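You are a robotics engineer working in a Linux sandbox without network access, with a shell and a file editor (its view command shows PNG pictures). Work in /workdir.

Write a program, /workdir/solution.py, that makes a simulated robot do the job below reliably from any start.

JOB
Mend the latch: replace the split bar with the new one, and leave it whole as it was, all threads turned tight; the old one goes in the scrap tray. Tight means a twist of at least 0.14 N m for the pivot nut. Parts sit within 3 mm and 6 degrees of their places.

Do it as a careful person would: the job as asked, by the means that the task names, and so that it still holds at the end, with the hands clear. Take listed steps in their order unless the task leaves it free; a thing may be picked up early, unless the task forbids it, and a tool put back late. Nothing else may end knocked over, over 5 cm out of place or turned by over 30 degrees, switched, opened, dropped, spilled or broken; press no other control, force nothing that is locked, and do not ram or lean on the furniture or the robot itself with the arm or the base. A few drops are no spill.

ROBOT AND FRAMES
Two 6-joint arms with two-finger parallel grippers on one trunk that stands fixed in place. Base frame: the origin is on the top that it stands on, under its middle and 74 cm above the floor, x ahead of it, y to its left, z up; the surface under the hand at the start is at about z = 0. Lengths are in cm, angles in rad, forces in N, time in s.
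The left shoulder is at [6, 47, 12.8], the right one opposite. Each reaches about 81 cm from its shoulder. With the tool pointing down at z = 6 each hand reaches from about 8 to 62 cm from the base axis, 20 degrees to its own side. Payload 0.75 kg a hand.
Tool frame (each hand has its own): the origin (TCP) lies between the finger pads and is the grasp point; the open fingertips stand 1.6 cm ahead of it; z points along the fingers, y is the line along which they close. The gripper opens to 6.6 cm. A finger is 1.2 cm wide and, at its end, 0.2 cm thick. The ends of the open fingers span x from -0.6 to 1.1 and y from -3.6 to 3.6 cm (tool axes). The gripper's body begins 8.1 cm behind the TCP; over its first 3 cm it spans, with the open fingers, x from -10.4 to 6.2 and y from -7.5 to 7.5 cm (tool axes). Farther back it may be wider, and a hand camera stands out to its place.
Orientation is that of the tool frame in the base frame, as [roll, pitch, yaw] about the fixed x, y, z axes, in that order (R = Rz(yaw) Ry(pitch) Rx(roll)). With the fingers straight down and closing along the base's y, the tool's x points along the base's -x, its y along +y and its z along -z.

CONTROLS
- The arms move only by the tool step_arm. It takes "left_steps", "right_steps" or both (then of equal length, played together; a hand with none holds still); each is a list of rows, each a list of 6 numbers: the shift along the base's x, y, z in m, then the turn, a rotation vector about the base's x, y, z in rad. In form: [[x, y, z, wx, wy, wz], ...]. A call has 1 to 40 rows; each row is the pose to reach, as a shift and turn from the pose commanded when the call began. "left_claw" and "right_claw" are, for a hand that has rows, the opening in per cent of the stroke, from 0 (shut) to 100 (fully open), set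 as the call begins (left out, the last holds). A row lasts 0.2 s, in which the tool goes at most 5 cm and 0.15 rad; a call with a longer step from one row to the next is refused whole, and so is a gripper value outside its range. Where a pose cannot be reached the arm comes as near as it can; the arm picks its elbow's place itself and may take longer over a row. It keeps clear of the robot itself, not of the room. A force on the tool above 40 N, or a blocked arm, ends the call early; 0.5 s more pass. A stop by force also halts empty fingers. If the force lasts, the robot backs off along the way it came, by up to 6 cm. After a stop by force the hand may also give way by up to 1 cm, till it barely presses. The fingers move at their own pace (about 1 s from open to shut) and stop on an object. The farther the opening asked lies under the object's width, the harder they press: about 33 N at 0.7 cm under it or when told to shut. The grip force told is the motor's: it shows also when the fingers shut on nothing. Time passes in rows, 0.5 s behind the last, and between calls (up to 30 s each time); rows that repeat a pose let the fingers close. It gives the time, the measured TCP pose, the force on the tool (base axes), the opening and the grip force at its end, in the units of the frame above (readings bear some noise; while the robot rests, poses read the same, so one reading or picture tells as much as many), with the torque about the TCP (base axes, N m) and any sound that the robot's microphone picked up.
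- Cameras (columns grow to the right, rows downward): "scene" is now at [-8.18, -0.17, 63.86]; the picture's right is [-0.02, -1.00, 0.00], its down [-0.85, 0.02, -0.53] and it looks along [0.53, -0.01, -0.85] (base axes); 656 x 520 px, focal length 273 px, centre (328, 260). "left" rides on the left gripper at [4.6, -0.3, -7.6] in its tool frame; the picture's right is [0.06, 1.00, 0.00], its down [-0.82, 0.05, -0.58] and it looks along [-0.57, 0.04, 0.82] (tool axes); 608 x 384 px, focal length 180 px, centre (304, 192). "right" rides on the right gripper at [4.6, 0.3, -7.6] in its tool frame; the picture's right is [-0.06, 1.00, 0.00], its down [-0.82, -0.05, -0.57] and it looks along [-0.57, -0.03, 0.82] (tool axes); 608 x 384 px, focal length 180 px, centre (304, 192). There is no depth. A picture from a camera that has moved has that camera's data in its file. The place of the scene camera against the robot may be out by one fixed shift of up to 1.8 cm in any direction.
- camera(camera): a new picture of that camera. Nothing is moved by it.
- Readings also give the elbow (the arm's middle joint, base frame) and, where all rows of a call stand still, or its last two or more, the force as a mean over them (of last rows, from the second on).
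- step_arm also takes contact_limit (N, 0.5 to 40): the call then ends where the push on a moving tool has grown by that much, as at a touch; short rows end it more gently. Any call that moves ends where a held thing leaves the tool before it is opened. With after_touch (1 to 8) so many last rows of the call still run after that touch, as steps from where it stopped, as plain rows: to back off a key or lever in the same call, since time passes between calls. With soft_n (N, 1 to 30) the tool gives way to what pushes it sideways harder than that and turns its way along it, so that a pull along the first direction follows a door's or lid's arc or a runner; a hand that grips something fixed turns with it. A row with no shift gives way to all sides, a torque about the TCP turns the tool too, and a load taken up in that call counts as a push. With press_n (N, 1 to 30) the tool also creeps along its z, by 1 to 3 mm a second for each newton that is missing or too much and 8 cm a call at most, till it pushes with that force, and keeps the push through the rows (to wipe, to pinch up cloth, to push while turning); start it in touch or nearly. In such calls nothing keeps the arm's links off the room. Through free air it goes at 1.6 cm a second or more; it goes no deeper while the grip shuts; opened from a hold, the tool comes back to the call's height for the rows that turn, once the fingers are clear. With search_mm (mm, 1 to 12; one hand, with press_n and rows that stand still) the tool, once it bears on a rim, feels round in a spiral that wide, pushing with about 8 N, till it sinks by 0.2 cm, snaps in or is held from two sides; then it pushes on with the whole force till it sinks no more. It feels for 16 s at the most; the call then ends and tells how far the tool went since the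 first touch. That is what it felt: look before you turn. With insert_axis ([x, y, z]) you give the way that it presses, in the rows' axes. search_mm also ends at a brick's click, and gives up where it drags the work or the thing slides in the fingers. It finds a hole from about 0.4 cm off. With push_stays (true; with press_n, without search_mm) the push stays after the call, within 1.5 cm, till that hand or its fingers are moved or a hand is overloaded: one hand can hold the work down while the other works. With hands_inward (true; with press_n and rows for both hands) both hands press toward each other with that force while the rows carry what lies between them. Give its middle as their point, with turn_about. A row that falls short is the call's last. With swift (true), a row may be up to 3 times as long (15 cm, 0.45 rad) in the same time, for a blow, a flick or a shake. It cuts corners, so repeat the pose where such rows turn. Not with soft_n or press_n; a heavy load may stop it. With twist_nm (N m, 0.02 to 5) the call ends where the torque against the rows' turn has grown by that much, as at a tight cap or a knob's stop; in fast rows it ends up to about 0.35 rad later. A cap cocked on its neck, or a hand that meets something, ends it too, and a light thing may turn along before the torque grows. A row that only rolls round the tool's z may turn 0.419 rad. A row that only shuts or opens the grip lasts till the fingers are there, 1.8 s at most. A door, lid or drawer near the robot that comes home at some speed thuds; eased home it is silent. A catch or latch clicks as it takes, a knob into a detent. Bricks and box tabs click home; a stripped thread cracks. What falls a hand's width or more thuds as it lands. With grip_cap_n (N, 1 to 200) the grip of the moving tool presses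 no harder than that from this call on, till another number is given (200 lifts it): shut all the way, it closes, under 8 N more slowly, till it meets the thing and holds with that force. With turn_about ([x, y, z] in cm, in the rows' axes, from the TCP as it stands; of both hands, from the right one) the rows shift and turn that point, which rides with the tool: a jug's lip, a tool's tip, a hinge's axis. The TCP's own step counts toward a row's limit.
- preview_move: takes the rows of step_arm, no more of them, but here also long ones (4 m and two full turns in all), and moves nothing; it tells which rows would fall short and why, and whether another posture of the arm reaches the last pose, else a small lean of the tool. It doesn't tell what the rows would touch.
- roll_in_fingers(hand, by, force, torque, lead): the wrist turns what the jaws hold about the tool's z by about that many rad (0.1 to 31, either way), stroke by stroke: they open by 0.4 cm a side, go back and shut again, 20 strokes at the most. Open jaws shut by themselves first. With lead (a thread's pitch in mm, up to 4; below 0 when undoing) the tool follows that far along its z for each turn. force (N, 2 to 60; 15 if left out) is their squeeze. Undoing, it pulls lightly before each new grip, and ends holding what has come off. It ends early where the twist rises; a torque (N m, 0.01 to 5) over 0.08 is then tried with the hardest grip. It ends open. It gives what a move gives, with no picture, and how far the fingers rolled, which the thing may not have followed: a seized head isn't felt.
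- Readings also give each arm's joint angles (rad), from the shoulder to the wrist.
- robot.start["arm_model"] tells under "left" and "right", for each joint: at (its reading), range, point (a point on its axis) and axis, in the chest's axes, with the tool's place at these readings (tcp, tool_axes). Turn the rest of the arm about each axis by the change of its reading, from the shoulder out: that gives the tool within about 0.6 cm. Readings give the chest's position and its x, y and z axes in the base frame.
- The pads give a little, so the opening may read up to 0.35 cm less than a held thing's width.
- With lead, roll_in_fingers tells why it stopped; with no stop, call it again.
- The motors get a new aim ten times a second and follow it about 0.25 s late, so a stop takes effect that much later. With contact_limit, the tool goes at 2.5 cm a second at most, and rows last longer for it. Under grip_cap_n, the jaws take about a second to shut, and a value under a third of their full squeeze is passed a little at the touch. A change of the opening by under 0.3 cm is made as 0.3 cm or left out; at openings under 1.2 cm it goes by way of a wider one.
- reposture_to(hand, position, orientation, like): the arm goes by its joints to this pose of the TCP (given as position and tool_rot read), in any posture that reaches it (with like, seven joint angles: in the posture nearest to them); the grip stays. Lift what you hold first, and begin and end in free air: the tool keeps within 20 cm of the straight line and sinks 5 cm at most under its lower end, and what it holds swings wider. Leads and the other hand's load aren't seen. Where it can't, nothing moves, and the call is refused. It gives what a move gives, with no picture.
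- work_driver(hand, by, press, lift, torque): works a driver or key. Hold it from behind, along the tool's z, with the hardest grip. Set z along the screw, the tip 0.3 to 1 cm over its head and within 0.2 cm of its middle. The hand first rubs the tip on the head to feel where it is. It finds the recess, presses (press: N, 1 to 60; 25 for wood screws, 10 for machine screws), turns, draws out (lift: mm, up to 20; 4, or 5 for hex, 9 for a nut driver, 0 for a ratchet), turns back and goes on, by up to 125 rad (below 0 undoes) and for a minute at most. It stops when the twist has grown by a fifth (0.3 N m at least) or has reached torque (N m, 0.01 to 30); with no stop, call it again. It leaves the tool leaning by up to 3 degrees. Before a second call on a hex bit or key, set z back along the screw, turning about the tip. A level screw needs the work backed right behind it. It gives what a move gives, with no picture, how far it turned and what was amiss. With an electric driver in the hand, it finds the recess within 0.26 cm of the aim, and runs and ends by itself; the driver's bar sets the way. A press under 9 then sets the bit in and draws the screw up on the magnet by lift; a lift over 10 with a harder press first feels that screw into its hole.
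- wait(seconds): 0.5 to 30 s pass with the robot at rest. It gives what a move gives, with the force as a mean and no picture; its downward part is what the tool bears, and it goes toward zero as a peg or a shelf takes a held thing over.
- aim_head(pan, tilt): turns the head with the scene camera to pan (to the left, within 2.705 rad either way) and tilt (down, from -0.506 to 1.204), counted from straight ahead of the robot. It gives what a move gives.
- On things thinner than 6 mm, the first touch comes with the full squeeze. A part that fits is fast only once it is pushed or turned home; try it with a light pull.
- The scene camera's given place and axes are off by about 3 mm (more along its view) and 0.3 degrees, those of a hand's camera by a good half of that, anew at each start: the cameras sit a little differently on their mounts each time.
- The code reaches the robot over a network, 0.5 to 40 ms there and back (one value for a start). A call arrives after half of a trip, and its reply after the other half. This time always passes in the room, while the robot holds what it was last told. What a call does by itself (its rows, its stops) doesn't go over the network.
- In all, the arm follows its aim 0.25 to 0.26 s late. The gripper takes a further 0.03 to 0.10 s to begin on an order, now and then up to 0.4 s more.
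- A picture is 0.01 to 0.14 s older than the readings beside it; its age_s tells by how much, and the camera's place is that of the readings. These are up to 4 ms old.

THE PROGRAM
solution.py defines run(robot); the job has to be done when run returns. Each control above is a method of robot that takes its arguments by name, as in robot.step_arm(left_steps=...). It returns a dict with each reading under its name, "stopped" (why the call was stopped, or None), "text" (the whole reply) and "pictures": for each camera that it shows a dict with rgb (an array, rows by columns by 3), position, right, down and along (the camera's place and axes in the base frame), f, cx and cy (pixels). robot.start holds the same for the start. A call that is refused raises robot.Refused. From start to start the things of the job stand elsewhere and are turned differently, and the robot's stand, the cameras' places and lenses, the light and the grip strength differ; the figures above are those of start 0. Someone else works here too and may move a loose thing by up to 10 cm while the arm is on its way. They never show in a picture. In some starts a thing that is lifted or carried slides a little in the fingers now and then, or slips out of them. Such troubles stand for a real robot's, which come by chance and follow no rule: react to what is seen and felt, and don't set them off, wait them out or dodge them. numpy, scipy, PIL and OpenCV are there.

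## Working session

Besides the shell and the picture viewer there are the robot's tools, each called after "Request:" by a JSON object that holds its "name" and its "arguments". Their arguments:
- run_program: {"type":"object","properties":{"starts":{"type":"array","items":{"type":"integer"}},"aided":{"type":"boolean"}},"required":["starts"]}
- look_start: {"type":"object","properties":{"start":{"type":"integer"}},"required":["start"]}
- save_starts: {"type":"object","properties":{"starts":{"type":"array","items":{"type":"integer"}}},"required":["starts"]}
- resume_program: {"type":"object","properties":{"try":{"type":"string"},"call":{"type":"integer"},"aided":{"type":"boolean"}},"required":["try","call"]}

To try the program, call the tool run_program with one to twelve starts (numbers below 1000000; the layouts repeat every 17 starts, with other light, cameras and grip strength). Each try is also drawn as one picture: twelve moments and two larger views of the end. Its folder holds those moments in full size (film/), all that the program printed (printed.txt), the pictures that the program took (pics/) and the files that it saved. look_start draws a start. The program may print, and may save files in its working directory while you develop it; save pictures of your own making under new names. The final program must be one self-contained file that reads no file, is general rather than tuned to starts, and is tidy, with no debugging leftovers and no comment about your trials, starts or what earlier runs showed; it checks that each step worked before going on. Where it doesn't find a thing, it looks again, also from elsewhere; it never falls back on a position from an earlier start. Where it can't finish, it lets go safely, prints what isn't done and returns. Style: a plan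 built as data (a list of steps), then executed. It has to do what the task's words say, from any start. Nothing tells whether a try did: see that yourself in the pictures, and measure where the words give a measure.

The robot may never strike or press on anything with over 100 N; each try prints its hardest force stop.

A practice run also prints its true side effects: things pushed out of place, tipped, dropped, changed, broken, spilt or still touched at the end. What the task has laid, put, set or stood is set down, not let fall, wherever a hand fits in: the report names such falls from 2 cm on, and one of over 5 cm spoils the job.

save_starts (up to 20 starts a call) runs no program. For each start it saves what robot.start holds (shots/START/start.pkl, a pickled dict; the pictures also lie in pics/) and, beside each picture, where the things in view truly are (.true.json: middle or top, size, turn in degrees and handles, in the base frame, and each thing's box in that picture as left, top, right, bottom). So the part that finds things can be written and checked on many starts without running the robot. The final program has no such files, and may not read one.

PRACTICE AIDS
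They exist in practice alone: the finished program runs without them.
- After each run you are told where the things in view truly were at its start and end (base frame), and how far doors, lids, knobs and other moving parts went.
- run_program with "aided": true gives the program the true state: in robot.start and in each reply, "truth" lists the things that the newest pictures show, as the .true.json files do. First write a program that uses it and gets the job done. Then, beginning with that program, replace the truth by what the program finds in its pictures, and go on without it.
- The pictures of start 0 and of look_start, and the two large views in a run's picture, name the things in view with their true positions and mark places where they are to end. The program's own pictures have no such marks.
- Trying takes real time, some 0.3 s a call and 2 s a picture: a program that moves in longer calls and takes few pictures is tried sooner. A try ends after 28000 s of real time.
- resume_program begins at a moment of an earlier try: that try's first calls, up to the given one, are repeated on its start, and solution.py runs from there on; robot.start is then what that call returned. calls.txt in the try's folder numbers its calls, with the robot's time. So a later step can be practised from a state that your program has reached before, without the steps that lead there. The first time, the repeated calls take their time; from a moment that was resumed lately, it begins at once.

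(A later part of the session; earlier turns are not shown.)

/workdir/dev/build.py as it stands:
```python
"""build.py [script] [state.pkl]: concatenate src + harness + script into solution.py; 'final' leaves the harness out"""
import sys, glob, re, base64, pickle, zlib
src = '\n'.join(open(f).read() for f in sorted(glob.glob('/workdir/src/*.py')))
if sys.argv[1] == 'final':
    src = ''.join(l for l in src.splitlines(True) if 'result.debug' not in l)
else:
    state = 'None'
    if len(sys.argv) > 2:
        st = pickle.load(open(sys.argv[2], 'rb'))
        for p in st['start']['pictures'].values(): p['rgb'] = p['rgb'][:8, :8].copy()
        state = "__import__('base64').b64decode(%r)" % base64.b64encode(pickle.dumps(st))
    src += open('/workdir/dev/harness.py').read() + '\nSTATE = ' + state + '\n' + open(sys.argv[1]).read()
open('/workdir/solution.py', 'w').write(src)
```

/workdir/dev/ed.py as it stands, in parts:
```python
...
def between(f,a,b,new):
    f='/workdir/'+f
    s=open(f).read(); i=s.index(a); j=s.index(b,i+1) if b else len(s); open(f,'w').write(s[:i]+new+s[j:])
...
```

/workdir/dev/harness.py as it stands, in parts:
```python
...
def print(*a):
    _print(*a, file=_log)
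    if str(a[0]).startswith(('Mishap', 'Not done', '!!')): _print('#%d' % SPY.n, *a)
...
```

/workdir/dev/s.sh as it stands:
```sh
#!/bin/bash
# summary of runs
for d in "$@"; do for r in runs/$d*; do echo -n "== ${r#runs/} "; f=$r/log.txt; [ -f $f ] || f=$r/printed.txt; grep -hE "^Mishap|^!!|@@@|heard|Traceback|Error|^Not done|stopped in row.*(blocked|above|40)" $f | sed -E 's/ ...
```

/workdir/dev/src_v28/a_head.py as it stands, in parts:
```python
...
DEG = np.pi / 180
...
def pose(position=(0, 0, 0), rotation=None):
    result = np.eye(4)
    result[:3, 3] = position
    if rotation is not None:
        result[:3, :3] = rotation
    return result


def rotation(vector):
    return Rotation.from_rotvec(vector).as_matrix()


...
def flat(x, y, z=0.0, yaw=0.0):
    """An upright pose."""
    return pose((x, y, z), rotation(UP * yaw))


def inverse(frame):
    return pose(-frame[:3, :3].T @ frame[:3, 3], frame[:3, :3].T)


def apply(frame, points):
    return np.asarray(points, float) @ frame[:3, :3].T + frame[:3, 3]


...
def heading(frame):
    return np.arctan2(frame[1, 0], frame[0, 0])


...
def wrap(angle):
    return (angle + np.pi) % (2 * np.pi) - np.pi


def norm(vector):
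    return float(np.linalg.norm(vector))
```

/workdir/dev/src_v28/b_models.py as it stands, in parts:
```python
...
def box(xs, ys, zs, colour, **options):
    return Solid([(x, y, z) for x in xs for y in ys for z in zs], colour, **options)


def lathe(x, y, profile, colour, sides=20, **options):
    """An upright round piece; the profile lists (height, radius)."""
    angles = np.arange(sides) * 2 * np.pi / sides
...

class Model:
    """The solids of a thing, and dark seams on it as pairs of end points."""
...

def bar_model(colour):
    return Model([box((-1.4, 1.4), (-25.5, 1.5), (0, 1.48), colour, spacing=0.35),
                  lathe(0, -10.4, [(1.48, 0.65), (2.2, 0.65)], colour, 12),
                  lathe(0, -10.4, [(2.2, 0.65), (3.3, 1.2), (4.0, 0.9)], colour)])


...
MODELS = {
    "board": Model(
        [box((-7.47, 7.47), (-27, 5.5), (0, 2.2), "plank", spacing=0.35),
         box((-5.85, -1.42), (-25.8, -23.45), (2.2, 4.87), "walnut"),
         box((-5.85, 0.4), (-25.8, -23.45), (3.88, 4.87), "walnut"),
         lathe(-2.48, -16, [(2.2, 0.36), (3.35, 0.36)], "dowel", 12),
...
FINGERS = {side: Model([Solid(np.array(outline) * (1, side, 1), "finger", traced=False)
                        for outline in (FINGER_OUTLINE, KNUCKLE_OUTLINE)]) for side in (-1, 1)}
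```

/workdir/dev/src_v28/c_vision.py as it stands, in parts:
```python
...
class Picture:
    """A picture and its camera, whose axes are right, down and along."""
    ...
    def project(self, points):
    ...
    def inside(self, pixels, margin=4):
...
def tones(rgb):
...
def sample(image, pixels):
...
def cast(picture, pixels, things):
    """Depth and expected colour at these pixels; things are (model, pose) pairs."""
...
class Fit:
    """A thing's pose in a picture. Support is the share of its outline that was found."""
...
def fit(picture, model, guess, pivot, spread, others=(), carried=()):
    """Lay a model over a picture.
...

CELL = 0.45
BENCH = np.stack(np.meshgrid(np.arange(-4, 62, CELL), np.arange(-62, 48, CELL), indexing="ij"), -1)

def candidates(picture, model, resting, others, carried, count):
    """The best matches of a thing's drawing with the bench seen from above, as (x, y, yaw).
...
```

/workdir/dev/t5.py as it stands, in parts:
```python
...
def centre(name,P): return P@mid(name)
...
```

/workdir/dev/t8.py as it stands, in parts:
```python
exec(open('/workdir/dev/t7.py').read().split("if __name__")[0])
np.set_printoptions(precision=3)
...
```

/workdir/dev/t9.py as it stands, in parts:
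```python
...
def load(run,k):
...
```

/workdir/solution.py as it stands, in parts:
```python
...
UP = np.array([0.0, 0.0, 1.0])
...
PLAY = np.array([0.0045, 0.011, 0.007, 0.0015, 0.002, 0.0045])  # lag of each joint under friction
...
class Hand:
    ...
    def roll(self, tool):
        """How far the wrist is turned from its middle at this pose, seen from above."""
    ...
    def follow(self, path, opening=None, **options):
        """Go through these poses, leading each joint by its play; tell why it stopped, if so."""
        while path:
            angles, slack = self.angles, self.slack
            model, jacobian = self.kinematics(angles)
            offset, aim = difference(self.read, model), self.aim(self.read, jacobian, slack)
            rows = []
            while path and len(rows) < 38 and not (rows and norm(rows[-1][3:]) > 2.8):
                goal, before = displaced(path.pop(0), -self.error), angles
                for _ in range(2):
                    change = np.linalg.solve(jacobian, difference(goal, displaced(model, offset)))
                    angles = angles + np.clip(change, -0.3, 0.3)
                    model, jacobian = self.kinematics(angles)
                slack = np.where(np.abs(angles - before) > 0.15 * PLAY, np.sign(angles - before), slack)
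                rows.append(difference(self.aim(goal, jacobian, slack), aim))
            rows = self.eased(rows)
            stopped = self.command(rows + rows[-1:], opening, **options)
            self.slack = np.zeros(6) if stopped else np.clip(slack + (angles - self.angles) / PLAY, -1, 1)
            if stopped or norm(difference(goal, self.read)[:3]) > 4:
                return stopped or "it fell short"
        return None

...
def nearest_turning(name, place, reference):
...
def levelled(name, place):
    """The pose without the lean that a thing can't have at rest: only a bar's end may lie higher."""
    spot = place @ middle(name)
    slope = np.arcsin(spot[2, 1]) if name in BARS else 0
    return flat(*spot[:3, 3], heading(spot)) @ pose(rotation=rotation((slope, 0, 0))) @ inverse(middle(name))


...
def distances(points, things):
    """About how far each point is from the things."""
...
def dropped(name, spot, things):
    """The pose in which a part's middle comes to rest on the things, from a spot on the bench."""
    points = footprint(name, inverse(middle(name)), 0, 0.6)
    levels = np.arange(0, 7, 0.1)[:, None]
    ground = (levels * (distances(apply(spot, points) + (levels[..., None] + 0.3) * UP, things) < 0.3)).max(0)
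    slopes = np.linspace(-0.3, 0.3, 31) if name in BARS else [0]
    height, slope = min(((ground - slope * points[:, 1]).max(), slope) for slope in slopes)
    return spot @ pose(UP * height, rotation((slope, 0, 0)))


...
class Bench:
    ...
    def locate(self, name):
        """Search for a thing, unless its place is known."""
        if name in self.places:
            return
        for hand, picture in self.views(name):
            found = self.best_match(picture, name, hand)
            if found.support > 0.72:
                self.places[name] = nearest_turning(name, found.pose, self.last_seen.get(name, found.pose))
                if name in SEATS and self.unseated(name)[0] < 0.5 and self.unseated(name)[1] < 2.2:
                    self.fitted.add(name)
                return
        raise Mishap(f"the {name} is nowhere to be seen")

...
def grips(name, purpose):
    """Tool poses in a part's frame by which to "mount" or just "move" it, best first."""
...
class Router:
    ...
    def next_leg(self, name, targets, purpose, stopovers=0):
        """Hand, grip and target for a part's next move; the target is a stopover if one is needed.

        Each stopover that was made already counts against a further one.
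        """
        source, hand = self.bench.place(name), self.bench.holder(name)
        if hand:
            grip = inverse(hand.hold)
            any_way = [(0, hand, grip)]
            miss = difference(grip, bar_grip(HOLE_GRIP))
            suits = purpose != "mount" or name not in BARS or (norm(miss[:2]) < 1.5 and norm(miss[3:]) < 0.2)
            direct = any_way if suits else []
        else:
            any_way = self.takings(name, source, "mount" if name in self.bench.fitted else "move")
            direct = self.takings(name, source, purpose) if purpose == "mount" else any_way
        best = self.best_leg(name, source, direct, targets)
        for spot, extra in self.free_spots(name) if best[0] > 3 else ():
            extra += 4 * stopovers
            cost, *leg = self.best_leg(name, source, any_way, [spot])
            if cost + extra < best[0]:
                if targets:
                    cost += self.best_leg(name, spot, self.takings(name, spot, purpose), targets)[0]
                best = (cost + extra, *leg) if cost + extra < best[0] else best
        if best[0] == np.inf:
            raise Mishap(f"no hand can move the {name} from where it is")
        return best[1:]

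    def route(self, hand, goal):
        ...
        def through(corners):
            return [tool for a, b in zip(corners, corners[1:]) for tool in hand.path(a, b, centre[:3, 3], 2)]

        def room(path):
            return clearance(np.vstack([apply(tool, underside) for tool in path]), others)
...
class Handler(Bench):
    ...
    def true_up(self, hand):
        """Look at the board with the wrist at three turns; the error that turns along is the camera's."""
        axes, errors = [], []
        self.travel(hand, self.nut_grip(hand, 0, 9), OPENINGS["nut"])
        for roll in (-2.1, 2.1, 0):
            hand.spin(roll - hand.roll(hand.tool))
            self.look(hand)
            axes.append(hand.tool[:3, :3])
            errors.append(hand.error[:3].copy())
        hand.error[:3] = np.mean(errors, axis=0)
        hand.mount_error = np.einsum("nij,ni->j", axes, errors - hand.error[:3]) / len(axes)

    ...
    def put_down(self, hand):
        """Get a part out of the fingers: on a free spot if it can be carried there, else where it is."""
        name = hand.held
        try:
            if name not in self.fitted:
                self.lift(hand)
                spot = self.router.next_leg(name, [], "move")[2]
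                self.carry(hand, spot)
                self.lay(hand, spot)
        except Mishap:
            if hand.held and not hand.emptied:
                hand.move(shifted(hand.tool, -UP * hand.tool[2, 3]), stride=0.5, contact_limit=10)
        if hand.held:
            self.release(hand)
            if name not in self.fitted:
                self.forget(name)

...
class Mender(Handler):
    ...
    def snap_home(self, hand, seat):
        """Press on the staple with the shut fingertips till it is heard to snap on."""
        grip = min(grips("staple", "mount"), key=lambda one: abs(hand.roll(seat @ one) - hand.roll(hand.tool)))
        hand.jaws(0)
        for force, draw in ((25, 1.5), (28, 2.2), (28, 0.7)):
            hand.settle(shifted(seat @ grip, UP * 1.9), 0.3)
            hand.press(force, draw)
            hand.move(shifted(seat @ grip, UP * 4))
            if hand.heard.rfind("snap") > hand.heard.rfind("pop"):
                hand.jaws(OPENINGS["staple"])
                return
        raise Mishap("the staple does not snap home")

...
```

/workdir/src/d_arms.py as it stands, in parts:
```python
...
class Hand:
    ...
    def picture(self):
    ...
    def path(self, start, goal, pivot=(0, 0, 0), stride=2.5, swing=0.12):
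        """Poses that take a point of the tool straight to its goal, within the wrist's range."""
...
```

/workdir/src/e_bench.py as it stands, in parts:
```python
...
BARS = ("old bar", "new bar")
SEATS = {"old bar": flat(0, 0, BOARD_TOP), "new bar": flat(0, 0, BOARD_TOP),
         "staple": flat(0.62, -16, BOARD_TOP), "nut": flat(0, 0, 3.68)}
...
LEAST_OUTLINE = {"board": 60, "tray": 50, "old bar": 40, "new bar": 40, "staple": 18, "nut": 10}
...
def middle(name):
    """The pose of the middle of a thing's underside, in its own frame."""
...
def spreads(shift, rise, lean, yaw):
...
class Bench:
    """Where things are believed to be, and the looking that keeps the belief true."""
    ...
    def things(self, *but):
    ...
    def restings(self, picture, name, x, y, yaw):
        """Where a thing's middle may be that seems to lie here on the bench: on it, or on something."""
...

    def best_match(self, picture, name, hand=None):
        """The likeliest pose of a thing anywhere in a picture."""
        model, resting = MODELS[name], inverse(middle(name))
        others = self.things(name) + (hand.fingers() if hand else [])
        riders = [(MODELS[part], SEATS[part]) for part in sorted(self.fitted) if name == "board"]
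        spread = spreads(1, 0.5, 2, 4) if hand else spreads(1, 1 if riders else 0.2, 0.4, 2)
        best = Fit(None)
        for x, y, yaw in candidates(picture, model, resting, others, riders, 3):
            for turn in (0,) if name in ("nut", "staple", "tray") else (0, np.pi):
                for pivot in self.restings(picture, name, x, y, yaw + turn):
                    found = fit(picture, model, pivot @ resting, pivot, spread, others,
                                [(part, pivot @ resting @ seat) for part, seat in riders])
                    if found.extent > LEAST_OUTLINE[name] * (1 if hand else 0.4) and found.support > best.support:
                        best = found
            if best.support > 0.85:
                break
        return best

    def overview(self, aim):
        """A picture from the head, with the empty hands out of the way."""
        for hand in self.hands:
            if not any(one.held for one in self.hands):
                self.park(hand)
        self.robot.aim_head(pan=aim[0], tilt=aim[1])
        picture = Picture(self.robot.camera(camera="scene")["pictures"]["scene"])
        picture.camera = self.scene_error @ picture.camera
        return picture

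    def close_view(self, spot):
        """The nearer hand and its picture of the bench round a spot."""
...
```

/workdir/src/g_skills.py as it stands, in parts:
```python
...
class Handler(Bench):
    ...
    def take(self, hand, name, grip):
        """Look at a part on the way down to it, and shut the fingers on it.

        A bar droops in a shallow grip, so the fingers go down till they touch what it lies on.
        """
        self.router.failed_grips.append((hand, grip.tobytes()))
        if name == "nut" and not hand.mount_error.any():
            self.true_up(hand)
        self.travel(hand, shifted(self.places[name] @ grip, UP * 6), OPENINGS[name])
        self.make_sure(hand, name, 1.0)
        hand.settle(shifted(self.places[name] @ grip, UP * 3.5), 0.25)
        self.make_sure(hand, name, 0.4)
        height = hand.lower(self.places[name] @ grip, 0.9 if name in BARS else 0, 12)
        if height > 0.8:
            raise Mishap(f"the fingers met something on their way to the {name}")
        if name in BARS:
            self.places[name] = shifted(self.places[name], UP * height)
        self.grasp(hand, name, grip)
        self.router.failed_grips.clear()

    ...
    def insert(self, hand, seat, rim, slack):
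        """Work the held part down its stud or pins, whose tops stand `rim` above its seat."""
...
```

```bash
cd /workdir && cp -r src dev/src_v30 && cat > dev/bm.py <<'EOF'
"""bm.py RUNPREFIX [srcdir]: redo the global search for loose bars in saved pictures"""
import sys,re,pickle,glob,cv2,numpy as np
from multiprocessing import Pool
cv2.setNumThreads(1)
exec('\n'.join(open(f).read() for f in sorted(glob.glob((sys.argv[2] if len(sys.argv)>2 else 'src')+'/*.py'))))
M={**MODELS,**FINGERS}
class FH:
    def __init__(s,f): s.f=f
    def fingers(s): return s.f
def job(a):
    run,k,place=a
    n,cam,name,guess,pivot,spread,others,carried=pickle.load(open('%s/fit_%03d.pkl'%(run,k),'rb'))
    d=pickle.load(open('%s/shot_%03d.pkl'%(run,n),'rb')); camname=list(d['pictures'])[0]
    pic=Picture(d['pictures'][camname],cam)
    b=Bench.__new__(Bench); b.hands=[]; b.fitted=set(); b.last_seen={}; b.places={a:p for a,p in others if a in MODELS}
    fg=[(M[a],p) for a,p in others if a not in MODELS]
    r=b.best_match(pic,name,FH(fg) if fg else None)
    if r.pose is None: return (run[5:],k,name,camname,0,99,0)
    return (run[5:],k,name,camname,r.support,norm((r.pose@middle(name)-place@middle(name))[:3,3]),abs(wrap(heading(r.pose)-heading(place)))/DEG)
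jobs={}
for run in sorted(glob.glob('runs/'+sys.argv[1]+'*')):
    log=open(run+'/log.txt').read()
    for m in re.finditer(r'fit(\d+) (old bar|new bar) sup (\S+) ext (\S+) at \[([^]]*)\] yaw (\S+) tilt (\S+) change \[([^]]*)\] \[([^]]*)\]',log):
        k=int(m[1]); sup=float(m[3])
        if sup<0.75: continue
        n,cam,name,guess,pivot,spread,others,carried=pickle.load(open('%s/fit_%03d.pkl'%(run,k),'rb'))
        ch=np.r_[np.array(m[8].split(),float),np.array(m[9].split(),float)*DEG]
        place=pivot@pose(ch[:3],rotation(ch[3:]))@inverse(pivot)@guess
        d=pickle.load(open('%s/shot_%03d.pkl'%(run,n),'rb'))
        tr=[t for t in d['truth'] if t['name']=={'old bar':'split bar'}.get(name,name)]
        if not tr or tr[0]['centre'][2]>3.0: continue
        if abs(wrap(heading(place)-(tr[0]['yaw']+90)*DEG))<1 and sup>jobs.get((run,n,name),(0,))[0]: jobs[run,n,name]=(sup,(run,k,place))
with Pool() as p: res=p.map(job,[j[1] for j in jobs.values()],1)
good=[r for r in res if r[4]>0.6 and r[5]<1 and r[6]<5]
bad=[r for r in res if r[4]>0.6 and r not in good]
print(len(res),'good',len(good),'not found',len(res)-len(good)-len(bad),'wrong',len(bad))
for r in bad: print('  %s fit%d %s %s sup %.2f off %.1f cm %.0f deg'%r)
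EOF
nproc; time OMP_NUM_THREADS=1 OPENBLAS_NUM_THREADS=1 python3 dev/bm.py 030
```

```text
2
97 good 84 not found 6 wrong 7
  030_start32 fit119 old bar right sup 0.83 off 0.0 cm 180 deg
  030_start32 fit177 old bar right sup 0.74 off 1.1 cm 0 deg
  030_start41 fit64 old bar right sup 0.67 off 2.4 cm 180 deg
  030_start42 fit47 old bar left sup 0.83 off 0.0 cm 180 deg
  030_start46 fit83 new bar right sup 0.69 off 3.1 cm 180 deg
  030_start47 fit46 old bar right sup 0.63 off 2.7 cm 180 deg
  030_start47 fit99 new bar left sup 0.83 off 1.3 cm 180 deg
real	2m36.969s
user	4m59.701s
sys	0m7.114s
```

```bash
cd /workdir && python3 - <<'EOF'
import sys; sys.path.insert(0,'/workdir/dev'); from ed import *
sub(B,'''def bar_model(colour):
    return Model([box((-1.4, 1.4), (-25.5, 1.5), (0, 1.48), colour, spacing=0.35),
                  lathe(0, -10.4, [(1.48, 0.65), (2.2, 0.65)], colour, 12),
                  lathe(0, -10.4, [(2.2, 0.65), (3.3, 1.2), (4.0, 0.9)], colour)])
''','''BAR_TOP = 1.48
KNOB = (0, -10.4)


def bar_model(colour):
    return Model([box((-1.4, 1.4), (-25.5, 1.5), (0, BAR_TOP), colour, spacing=0.35),
                  lathe(*KNOB, [(BAR_TOP, 0.65), (2.2, 0.65)], colour, 12),
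                  lathe(*KNOB, [(2.2, 0.65), (3.3, 1.2), (4.0, 0.9)], colour)])
''')
sub(C,'''CELL = 0.45
''','''def lacks_hole(picture, model, place, others):
    """Whether the spot for a bar's hole is in plain view, and no darker than the wood round it."""
    angles = np.arange(12) * np.pi / 6
    rings = [(r * np.cos(a), r * np.sin(a), BAR_TOP) for r in (0.15, 0.4, 1) for a in angles]
    pixels, depth = picture.project(apply(place, rings))
    hidden = cast(picture, pixels, [(model, place), *others])[0] < depth - 0.3
    light = tones(sample(picture.smooth, pixels[None]))[0, :, 0]
    return (picture.inside(pixels).all() and not hidden.any()
            and np.median(light[24:]) - np.sort(light[:24])[3] < 0.3)


CELL = 0.45
''')
between(E,'''    def best_match(self''','''    def overview(self''','''    def best_match(self, picture, name, hand=None):
        """The likeliest pose of a thing anywhere in a picture."""
        model, resting = MODELS[name], inverse(middle(name))
        others = self.things(name) + (hand.fingers() if hand else [])
        riders = [(MODELS[part], SEATS[part]) for part in sorted(self.fitted) if name == "board"]
        spread = spreads(1, 0.5, 2, 4) if hand else spreads(1, 1 if riders else 0.2, 0.4, 2)

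        def better(best, pivot):
            found = fit(picture, model, pivot @ resting, pivot, spread, others,
                        [(part, pivot @ resting @ seat) for part, seat in riders])
            if name in BARS and lacks_hole(picture, model, found.pose, others):
                found.support -= 0.25
            enough = found.extent > LEAST_OUTLINE[name] * (1 if hand else 0.4)
            return found if enough and found.support > best.support else best

        best = Fit(None)
        for x, y, yaw in candidates(picture, model, resting, others, riders, 3):
            for turn in (0,) if name in ("nut", "staple", "tray") else (0, np.pi):
                for pivot in self.restings(picture, name, x, y, yaw + turn):
                    best = better(best, pivot)
            if best.support > 0.85:
                break
        if name in BARS and best.support > 0:
            # A bar looks much alike when it is turned end for end about its knob or its middle.
            for about in (best.pose @ flat(*KNOB), best.pose @ middle(name)):
                best = better(best, about @ flat(0, 0, 0, np.pi) @ inverse(about) @ best.pose @ middle(name))
        return best

''')
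EOF
python3 - <<'EOF'
import sys; sys.path.insert(0,'/workdir/dev'); from ed import *
between(E,'''        if name in BARS and best.support > 0:''','''        return best

    def overview''','''        if name in BARS and best.support > 0:
            # A bar looks much alike when it is turned end for end about its knob or its middle.
            for pivot in [best.pose @ about @ flat(0, 0, 0, np.pi) @ inverse(about) @ middle(name)
                          for about in (flat(*KNOB), middle(name))]:
                best = better(best, pivot)
''')
EOF
time OMP_NUM_THREADS=1 OPENBLAS_NUM_THREADS=1 python3 dev/bm.py 030
```

```text
97 good 89 not found 6 wrong 2
  030_start32 fit119 old bar right sup 0.83 off 0.0 cm 180 deg
  030_start32 fit177 old bar right sup 0.74 off 1.1 cm 0 deg
real	3m0.158s
user	5m44.446s
sys	0m7.093s
```

```bash
cd /workdir && python3 - <<'EOF'
import sys; sys.path.insert(0,'/workdir/dev'); from ed import *
between(C,'def lacks_hole','CELL = 0.45','''def hole_support(picture, model, place, others):
    """What the spot for a bar's hole adds to a fit: it must be darker than the wood round it."""
    angles = np.arange(12) * np.pi / 6
    rings = [(r * np.cos(a), r * np.sin(a), BAR_TOP) for r in (0.15, 0.4, 1) for a in angles]
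    pixels, depth = picture.project(apply(place, rings))
    hidden = cast(picture, pixels, [(model, place), *others])[0] < depth - 0.3
    if hidden.any() or not picture.inside(pixels).all():
        return 0.0
    light = tones(sample(picture.smooth, pixels[None]))[0, :, 0]
    return 0.06 if np.median(light[24:]) - np.sort(light[:24])[3] > 0.3 else -0.25


''')
sub(E,'''            if name in BARS and lacks_hole(picture, model, found.pose, others):
                found.support -= 0.25
''','''            if name in BARS:
                found.support += hole_support(picture, model, found.pose, others)
''')
EOF
time OMP_NUM_THREADS=1 OPENBLAS_NUM_THREADS=1 python3 dev/bm.py 030; dev/s.sh 030_start44; dev/l.py 030_start44 140 165 "split bar,tray" 170 | head -70
```

```text
97 good 90 not found 6 wrong 1
  030_start32 fit177 old bar right sup 0.74 off 1.1 cm 0 deg
== 030_start44 [0 #8] [1 #103] #111 pop' [2 #120] M: old bar slipped out of the right hand [3 #178] [4 #236] #267 snap' [5 #271] [6 #286] [7 #312] [8 #380] [9 #388] 
#140 l t266 4x[0.03 -0.31 5.6 -0.02 0 -0.] p [17.31,10.44,6.38] r [3.06,0.007,1.967] F [0.1,0.3,-4.6] w 4.26
#141 camera left split bar[21.8,0.7,2.0] y-67.0 t0 tray[36.7,-37.0,1.5] y-90.0 t0
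   fit49 old bar sup 0.99 ext 115 at [20.83 0.11 -0.05] yaw 22.8 tilt 0.0
#142 l t271 15x[7.43 25.48 18.81 -0.13 0.01 1.16] p [24.42,35.31,25.84] r [-3.121,0.092,3.129] F [0.1,-1.7,-4.4] w 4.26
#143 r t276 20x[-3.37 34.86 -18.96 -0.03 -0.02 1.98] {claw: 65.15} p [21.78,-0.15,7.02] r [-3.142,-0.002,-1.19] F [0.6,1.1,3.3] w 4.29
#144 camera right split bar[21.8,0.7,2.0] y-67.0 t0 tray[36.7,-37.0,1.5] y-90.0 t0
   fit51 old bar sup 0.79 ext 100 at [21. -0.09 -0.22] yaw 22.7 tilt 0.3
   fit52 old bar sup 0.80 ext 100 at [20.99 -0.01 -0.31] yaw 22.7 tilt 0.9
   fit53 old bar sup 0.60 ext 91 at [19.1 4.41 -0.29] yaw -157.3 tilt 0.6
   fit54 old bar sup 0.57 ext 90 at [19.1 4.45 -0.3] yaw 22.7 tilt 0.4
   fit55 old bar sup 0.78 ext 98 at [21.16 -0.51 -0.21] yaw 22.7 tilt 1.0
   fit56 old bar sup 0.57 ext 94 at [21.38 -0.94 -0.19] yaw -157.2 tilt 2.3
   fit57 old bar sup 0.42 ext 63 at [16.86 9.81 -0.34] yaw 22.7 tilt 0.1
   fit58 old bar sup 0.41 ext 59 at [16.53 10.59 -0.27] yaw -157.3 tilt 0.3
#145 r t282 2x[0.51 -0.52 -2.4 0 0.03 0.01] p [22.1,-0.8,4.45] r [3.112,0.003,-1.168] F [0.5,2.1,2.7] w 4.29
#146 r t282 2x[0.14 0.45 1.57 0.03 0 -0.02] p [21.97,-0.72,4.59] r [3.102,0.014,-1.175] F [-0.8,-3.0,-3.8] w 4.29
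#147 r t284 2x[0.22 0.24 0.61 0.01 -0.01 -0.01] p [22.15,-0.55,4.86] r [3.11,0.014,-1.187] F [0.1,-0.2,-2.6] w 4.29
#148 camera right split bar[21.8,0.7,2.0] y-67.0 t0 tray[36.7,-37.0,1.5] y-90.0 t0
   fit61 old bar sup 0.85 ext 104 at [21.04 -0.06 -0.38] yaw 22.6 tilt 0.7
   fit62 old bar sup 0.85 ext 105 at [21.04 0.01 -0.44] yaw 22.6 tilt 1.5
#149 r t288 10x[-0.08 -0.49 -5.59 -0.02 0.01 0.01] {'contact_limit': 12} p [22.3,-0.39,1.57] r [3.119,0.032,-1.185] F [-2.3,-3.0,0.3] w 4.26 ["stopped in row 10 : the for
#150 r t289 1x[0 0 0 0 0 0.] {claw: 0.0} p [22.3,-0.39,1.58] r [3.119,0.032,-1.185] F [-0.2,-1.4,0.4] w 2.7
#151 r t292 14x[0.09 0.17 8.35 0.01 -0.01 0.] {'contact_limit': 20} p [22.3,-0.32,5.44] r [3.112,0.023,-1.18] F [0.7,1.7,0.5] w 0.0 ['stopped in row 8 : the held thing le
Mishap: the old bar slipped out of the right hand
#152 r t293 1x[0 0 0 0 0 0.] {claw: 65.15} p [22.31,-0.29,5.44] r [3.114,0.024,-1.18] F [0.7,0.3,-0.5] w 4.33
#153 r t294 4x[-0.06 -0.16 5.74 0 0 -0.] p [22.22,-0.55,10.16] r [3.093,0.0,-1.178] F [0.5,0.5,-3.4] w 4.33
#154 r t299 20x[2.27 -35.44 14.31 -0.04 0.04 -1.97] p [24.65,-35.66,26.3] r [3.123,-0.025,3.131] F [3.0,1.1,2.2] w 4.33
#155 l t302 14x[-2.39 -36.47 -5.79 0.12 -0.01 -1.25] {claw: 100.0} p [22.04,-0.89,19.9] r [3.086,0.028,1.88] F [-3.3,11.1,-4.9] w 6.57
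#156 camera left split bar[21.5,0.4,2.0] y-67.0 t0 tray[36.7,-37.0,1.5] y-90.0 t0
   fit65 old bar sup 0.85 ext 87 at [20.49 -0.34 0.01] yaw 23.2 tilt 0.6
   fit66 old bar sup 0.75 ext 76 at [20.41 -0.16 0.09] yaw -156.7 tilt 0.5
   fit67 old bar sup 0.67 ext 55 at [17.39 6.88 0.04] yaw 23.2 tilt 0.0
   fit68 old bar sup 0.58 ext 63 at [18.4 4.53 0.06] yaw -156.8 tilt 0.5
   fit69 old bar sup 0.52 ext 63 at [23.04 -6.26 0.06] yaw 23.3 tilt 0.0
   fit70 old bar sup 0.53 ext 69 at [22.71 -5.43 0.82] yaw 23.4 tilt 4.1
   fit71 old bar sup 0.52 ext 64 at [22.94 -6.04 0.04] yaw -156.7 tilt 0.0
   fit72 old bar sup 0.52 ext 68 at [22.71 -5.44 0.82] yaw -156.6 tilt 4.1
#157 l t311 13x[2.75 37.2 5.6 -0.1 0 1.3] p [24.88,35.65,26.1] r [-3.13,0.1,-3.107] F [3.1,-4.2,3.4] w 6.57
#158 r t316 20x[-3.28 34.83 -18.76 0.06 -0.04 1.99] {claw: 65.15} p [21.3,-0.97,7.58] r [3.107,0.04,-1.171] F [0.6,1.4,2.3] w 4.33
#159 camera right split bar[21.5,0.4,2.0] y-67.0 t0 tray[36.7,-37.0,1.5] y-90.0 t0
   fit75 old bar sup 0.79 ext 96 at [20.93 -0.97 -0.22] yaw 22.5 tilt 0.1
   fit76 old bar sup 0.82 ext 99 at [20.72 -0.36 -0.48] yaw 22.5 tilt 1.7
   fit77 old bar sup 0.83 ext 99 at [20.71 -0.37 -0.47] yaw 22.5 tilt 1.5
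   fit78 old bar sup 0.68 ext 92 at [20.66 -0.26 -0.49] yaw -157.5 tilt 1.7
   fit79 old bar sup 0.57 ext 87 at [18.81 4.19 -0.51] yaw -157.5 tilt 0.8
   fit80 old bar sup 0.50 ext 81 at [18.17 5.73 -0.53] yaw 22.5 tilt 0.7
   fit81 old bar sup 0.54 ext 71 at [23.23 -6.5 -0.32] yaw -157.5 tilt 0.9
   fit82 old bar sup 0.51 ext 68 at [23.17 -6.4 -0.03] yaw -157.7 tilt 3.9
   fit83 old bar sup 0.47 ext 78 at [22.74 -5.27 -0.35] yaw 22.5 tilt 1.2
   fit84 old bar sup 0.51 ext 77 at [22.77 -5.36 -0.19] yaw 22.4 tilt 3.4
#160 r t323 3x[1.06 -0.92 -2.59 -0.01 0.01 -0.01] p [22.17,-1.71,4.88] r [3.102,0.037,-1.18] F [-0.3,0.4,3.0] w 4.33
#161 r t324 2x[0.12 0.39 1.47 0.03 0 0.] p [22.14,-1.71,5.16] r [3.091,0.038,-1.178] F [-1.8,-3.6,-3.0] w 4.33
#162 r t324 2x[-0.25 0.42 0.26 0.01 -0.01 0.] p [22.23,-1.5,5.16] r [3.098,0.047,-1.178] F [0.1,-0.3,-1.9] w 4.33
#163 camera right split bar[21.5,0.4,2.0] y-67.0 t0 tray[36.7,-37.0,1.5] y-90.0 t0
   fit86 old bar sup 0.80 ext 100 at [20.99 -1.05 -0.36] yaw 22.3 tilt 0.3
   fit87 old bar sup 0.85 ext 102 at [20.73 -0.34 -0.52] yaw 22.2 tilt 2.0
   fit88 old bar sup 0.84 ext 102 at [20.73 -0.35 -0.51] yaw 22.2 tilt 1.9
   fit89 old bar sup 0.65 ext 91 at [20.84 -0.67 -0.46] yaw -157.8 tilt 1.1
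   fit90 old bar sup 0.48 ext 79 at [18.27 5.62 -0.62] yaw -157.8 tilt 1.2
   fit91 old bar sup 0.49 ext 80 at [18.31 5.52 -0.63] yaw 22.2 tilt 1.2
   fit92 old bar sup 0.09 ext 5 at [13.12 39.16 1.09] yaw -161.3 tilt 2.0
   fit93 old bar sup 0.15 ext 9 at [14.14 38.34 0.16] yaw 22.4 tilt 0.3
#164 r t332 10x[-0.09 -0.64 -5.79 -0.03 0 -0.] {'contact_limit': 12} p [22.24,-1.62,1.62] r [3.108,0.048,-1.183] F [-0.8,-3.0,1.6] w 4.29 ["stopped in row 10 : the force 
#165 r t333 1x[0 0 0 0 0 0.] {claw: 0.0} p [22.23,-1.65,1.64] r [3.108,0.047,-1.183] F [0.3,1.0,-0.3] w 2.7
real	2m31.131s
user	4m50.405s
sys	0m6.204s
```

```bash
cd /workdir && for f in runs/*/log.txt; do grep -H "slipped" $f | sed -E 's#runs/##; s#/log.txt:Mishap: the##'; done; ls runs | wc -l; ls runs | grep -cE "^0(2[4-9]|30)"; grep -l "left the tool\|held thing le" runs/*/log.txt runs/*/printed.txt 2>/dev/null
```

```text
024_start18 nut slipped out of the left hand
024_start6 nut slipped out of the right hand
024_start8 old bar slipped out of the right hand
028_start13 new bar slipped out of the left hand
028_start24 new bar slipped out of the left hand
030_start44 old bar slipped out of the right hand
85
54
runs/024_start18/log.txt
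runs/024_start6/log.txt
runs/024_start8/log.txt
runs/028_start13/log.txt
runs/028_start24/log.txt
runs/030_start44/log.txt
runs/023_start8/printed.txt
```

```bash
cd /workdir && awk 'length>104{print FILENAME": "FNR": "length}' src/*.py; python3 - <<'EOF'
import re,glob,ast
src='\n'.join(open(f).read() for f in sorted(glob.glob('src/*.py')))
tree=ast.parse(src)
names=set()
for n in ast.walk(tree):
    if isinstance(n,(ast.FunctionDef,ast.ClassDef)): names.add(n.name)
    if isinstance(n,ast.Assign):
        for t in n.targets:
            for x in ast.walk(t):
                if isinstance(x,ast.Name): names.add(x.id)
                if isinstance(x,ast.Attribute): names.add(x.attr)
for n in sorted(names):
    if len(re.findall(r'\b'+n+r'\b',src))<2: print('unused?',n)
EOF
```

```text
src/d_arms.py: 150: 106
src/e_bench.py: 35: 109
src/e_bench.py: 63: 110
src/e_bench.py: 262: 107
src/f_routes.py: 93: 109
src/f_routes.py: 118: 109
src/g_skills.py: 31: 106
src/g_skills.py: 228: 105
src/h_plan.py: 96: 111
unused? debug
unused? run
```

```bash
cd /workdir && python3 - <<'EOF'
import sys; sys.path.insert(0,'/workdir/dev'); from ed import *
sub(D,'''            self.slack = np.zeros(6) if stopped else np.clip(slack + (angles - self.angles) / PLAY, -1, 1)
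''','''            lag = (angles - self.angles) / PLAY
            self.slack = np.zeros(6) if stopped else np.clip(slack + lag, -1, 1)
''')
sub(E,'''    return flat(*spot[:3, 3], heading(spot)) @ pose(rotation=rotation((slope, 0, 0))) @ inverse(middle(name))
''','''    lean = pose(rotation=rotation((slope, 0, 0)))
    return flat(*spot[:3, 3], heading(spot)) @ lean @ inverse(middle(name))
''')
sub(E,'''    ground = (levels * (distances(apply(spot, points) + (levels[..., None] + 0.3) * UP, things) < 0.3)).max(0)
''','''    blocked = distances(apply(spot, points) + (levels[..., None] + 0.3) * UP, things) < 0.3
    ground = (levels * blocked).max(0)
''')
sub(E,'''                self.places[name] = nearest_turning(name, found.pose, self.last_seen.get(name, found.pose))
''','''                before = self.last_seen.get(name, found.pose)
                self.places[name] = nearest_turning(name, found.pose, before)
''')
sub(F,'''            suits = purpose != "mount" or name not in BARS or (norm(miss[:2]) < 1.5 and norm(miss[3:]) < 0.2)
            direct = any_way if suits else []
''','''            at_hole = norm(miss[:2]) < 1.5 and norm(miss[3:]) < 0.2
            direct = any_way if at_hole or purpose != "mount" or name not in BARS else []
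''')
sub(F,'''            return [tool for a, b in zip(corners, corners[1:]) for tool in hand.path(a, b, centre[:3, 3], 2)]
''','''            return [tool for a, b in zip(corners, corners[1:])
                    for tool in hand.path(a, b, centre[:3, 3], 2)]
''')
sub(G,'''"""Look at the board with the wrist at three turns; the error that turns along is the camera's."""''','''"""Look at the board with the wrist at three turns; what turns along is the camera's error."""''')
sub(G,'''"""Get a part out of the fingers: on a free spot if it can be carried there, else where it is."""''','''"""Get a part out of the fingers: on a free spot if it can be carried, else where it is."""''')
sub(H,'''        grip = min(grips("staple", "mount"), key=lambda one: abs(hand.roll(seat @ one) - hand.roll(hand.tool)))
''','''        grip = min(grips("staple", "mount"),
                   key=lambda one: abs(hand.roll(seat @ one) - hand.roll(hand.tool)))
''')
EOF
python3 dev/build.py final && python3 -c "import ast;ast.parse(open('solution.py').read())" && grep -c "" solution.py && grep -n "debug\|pickle\|open(" solution.py
```

```text
1599
```

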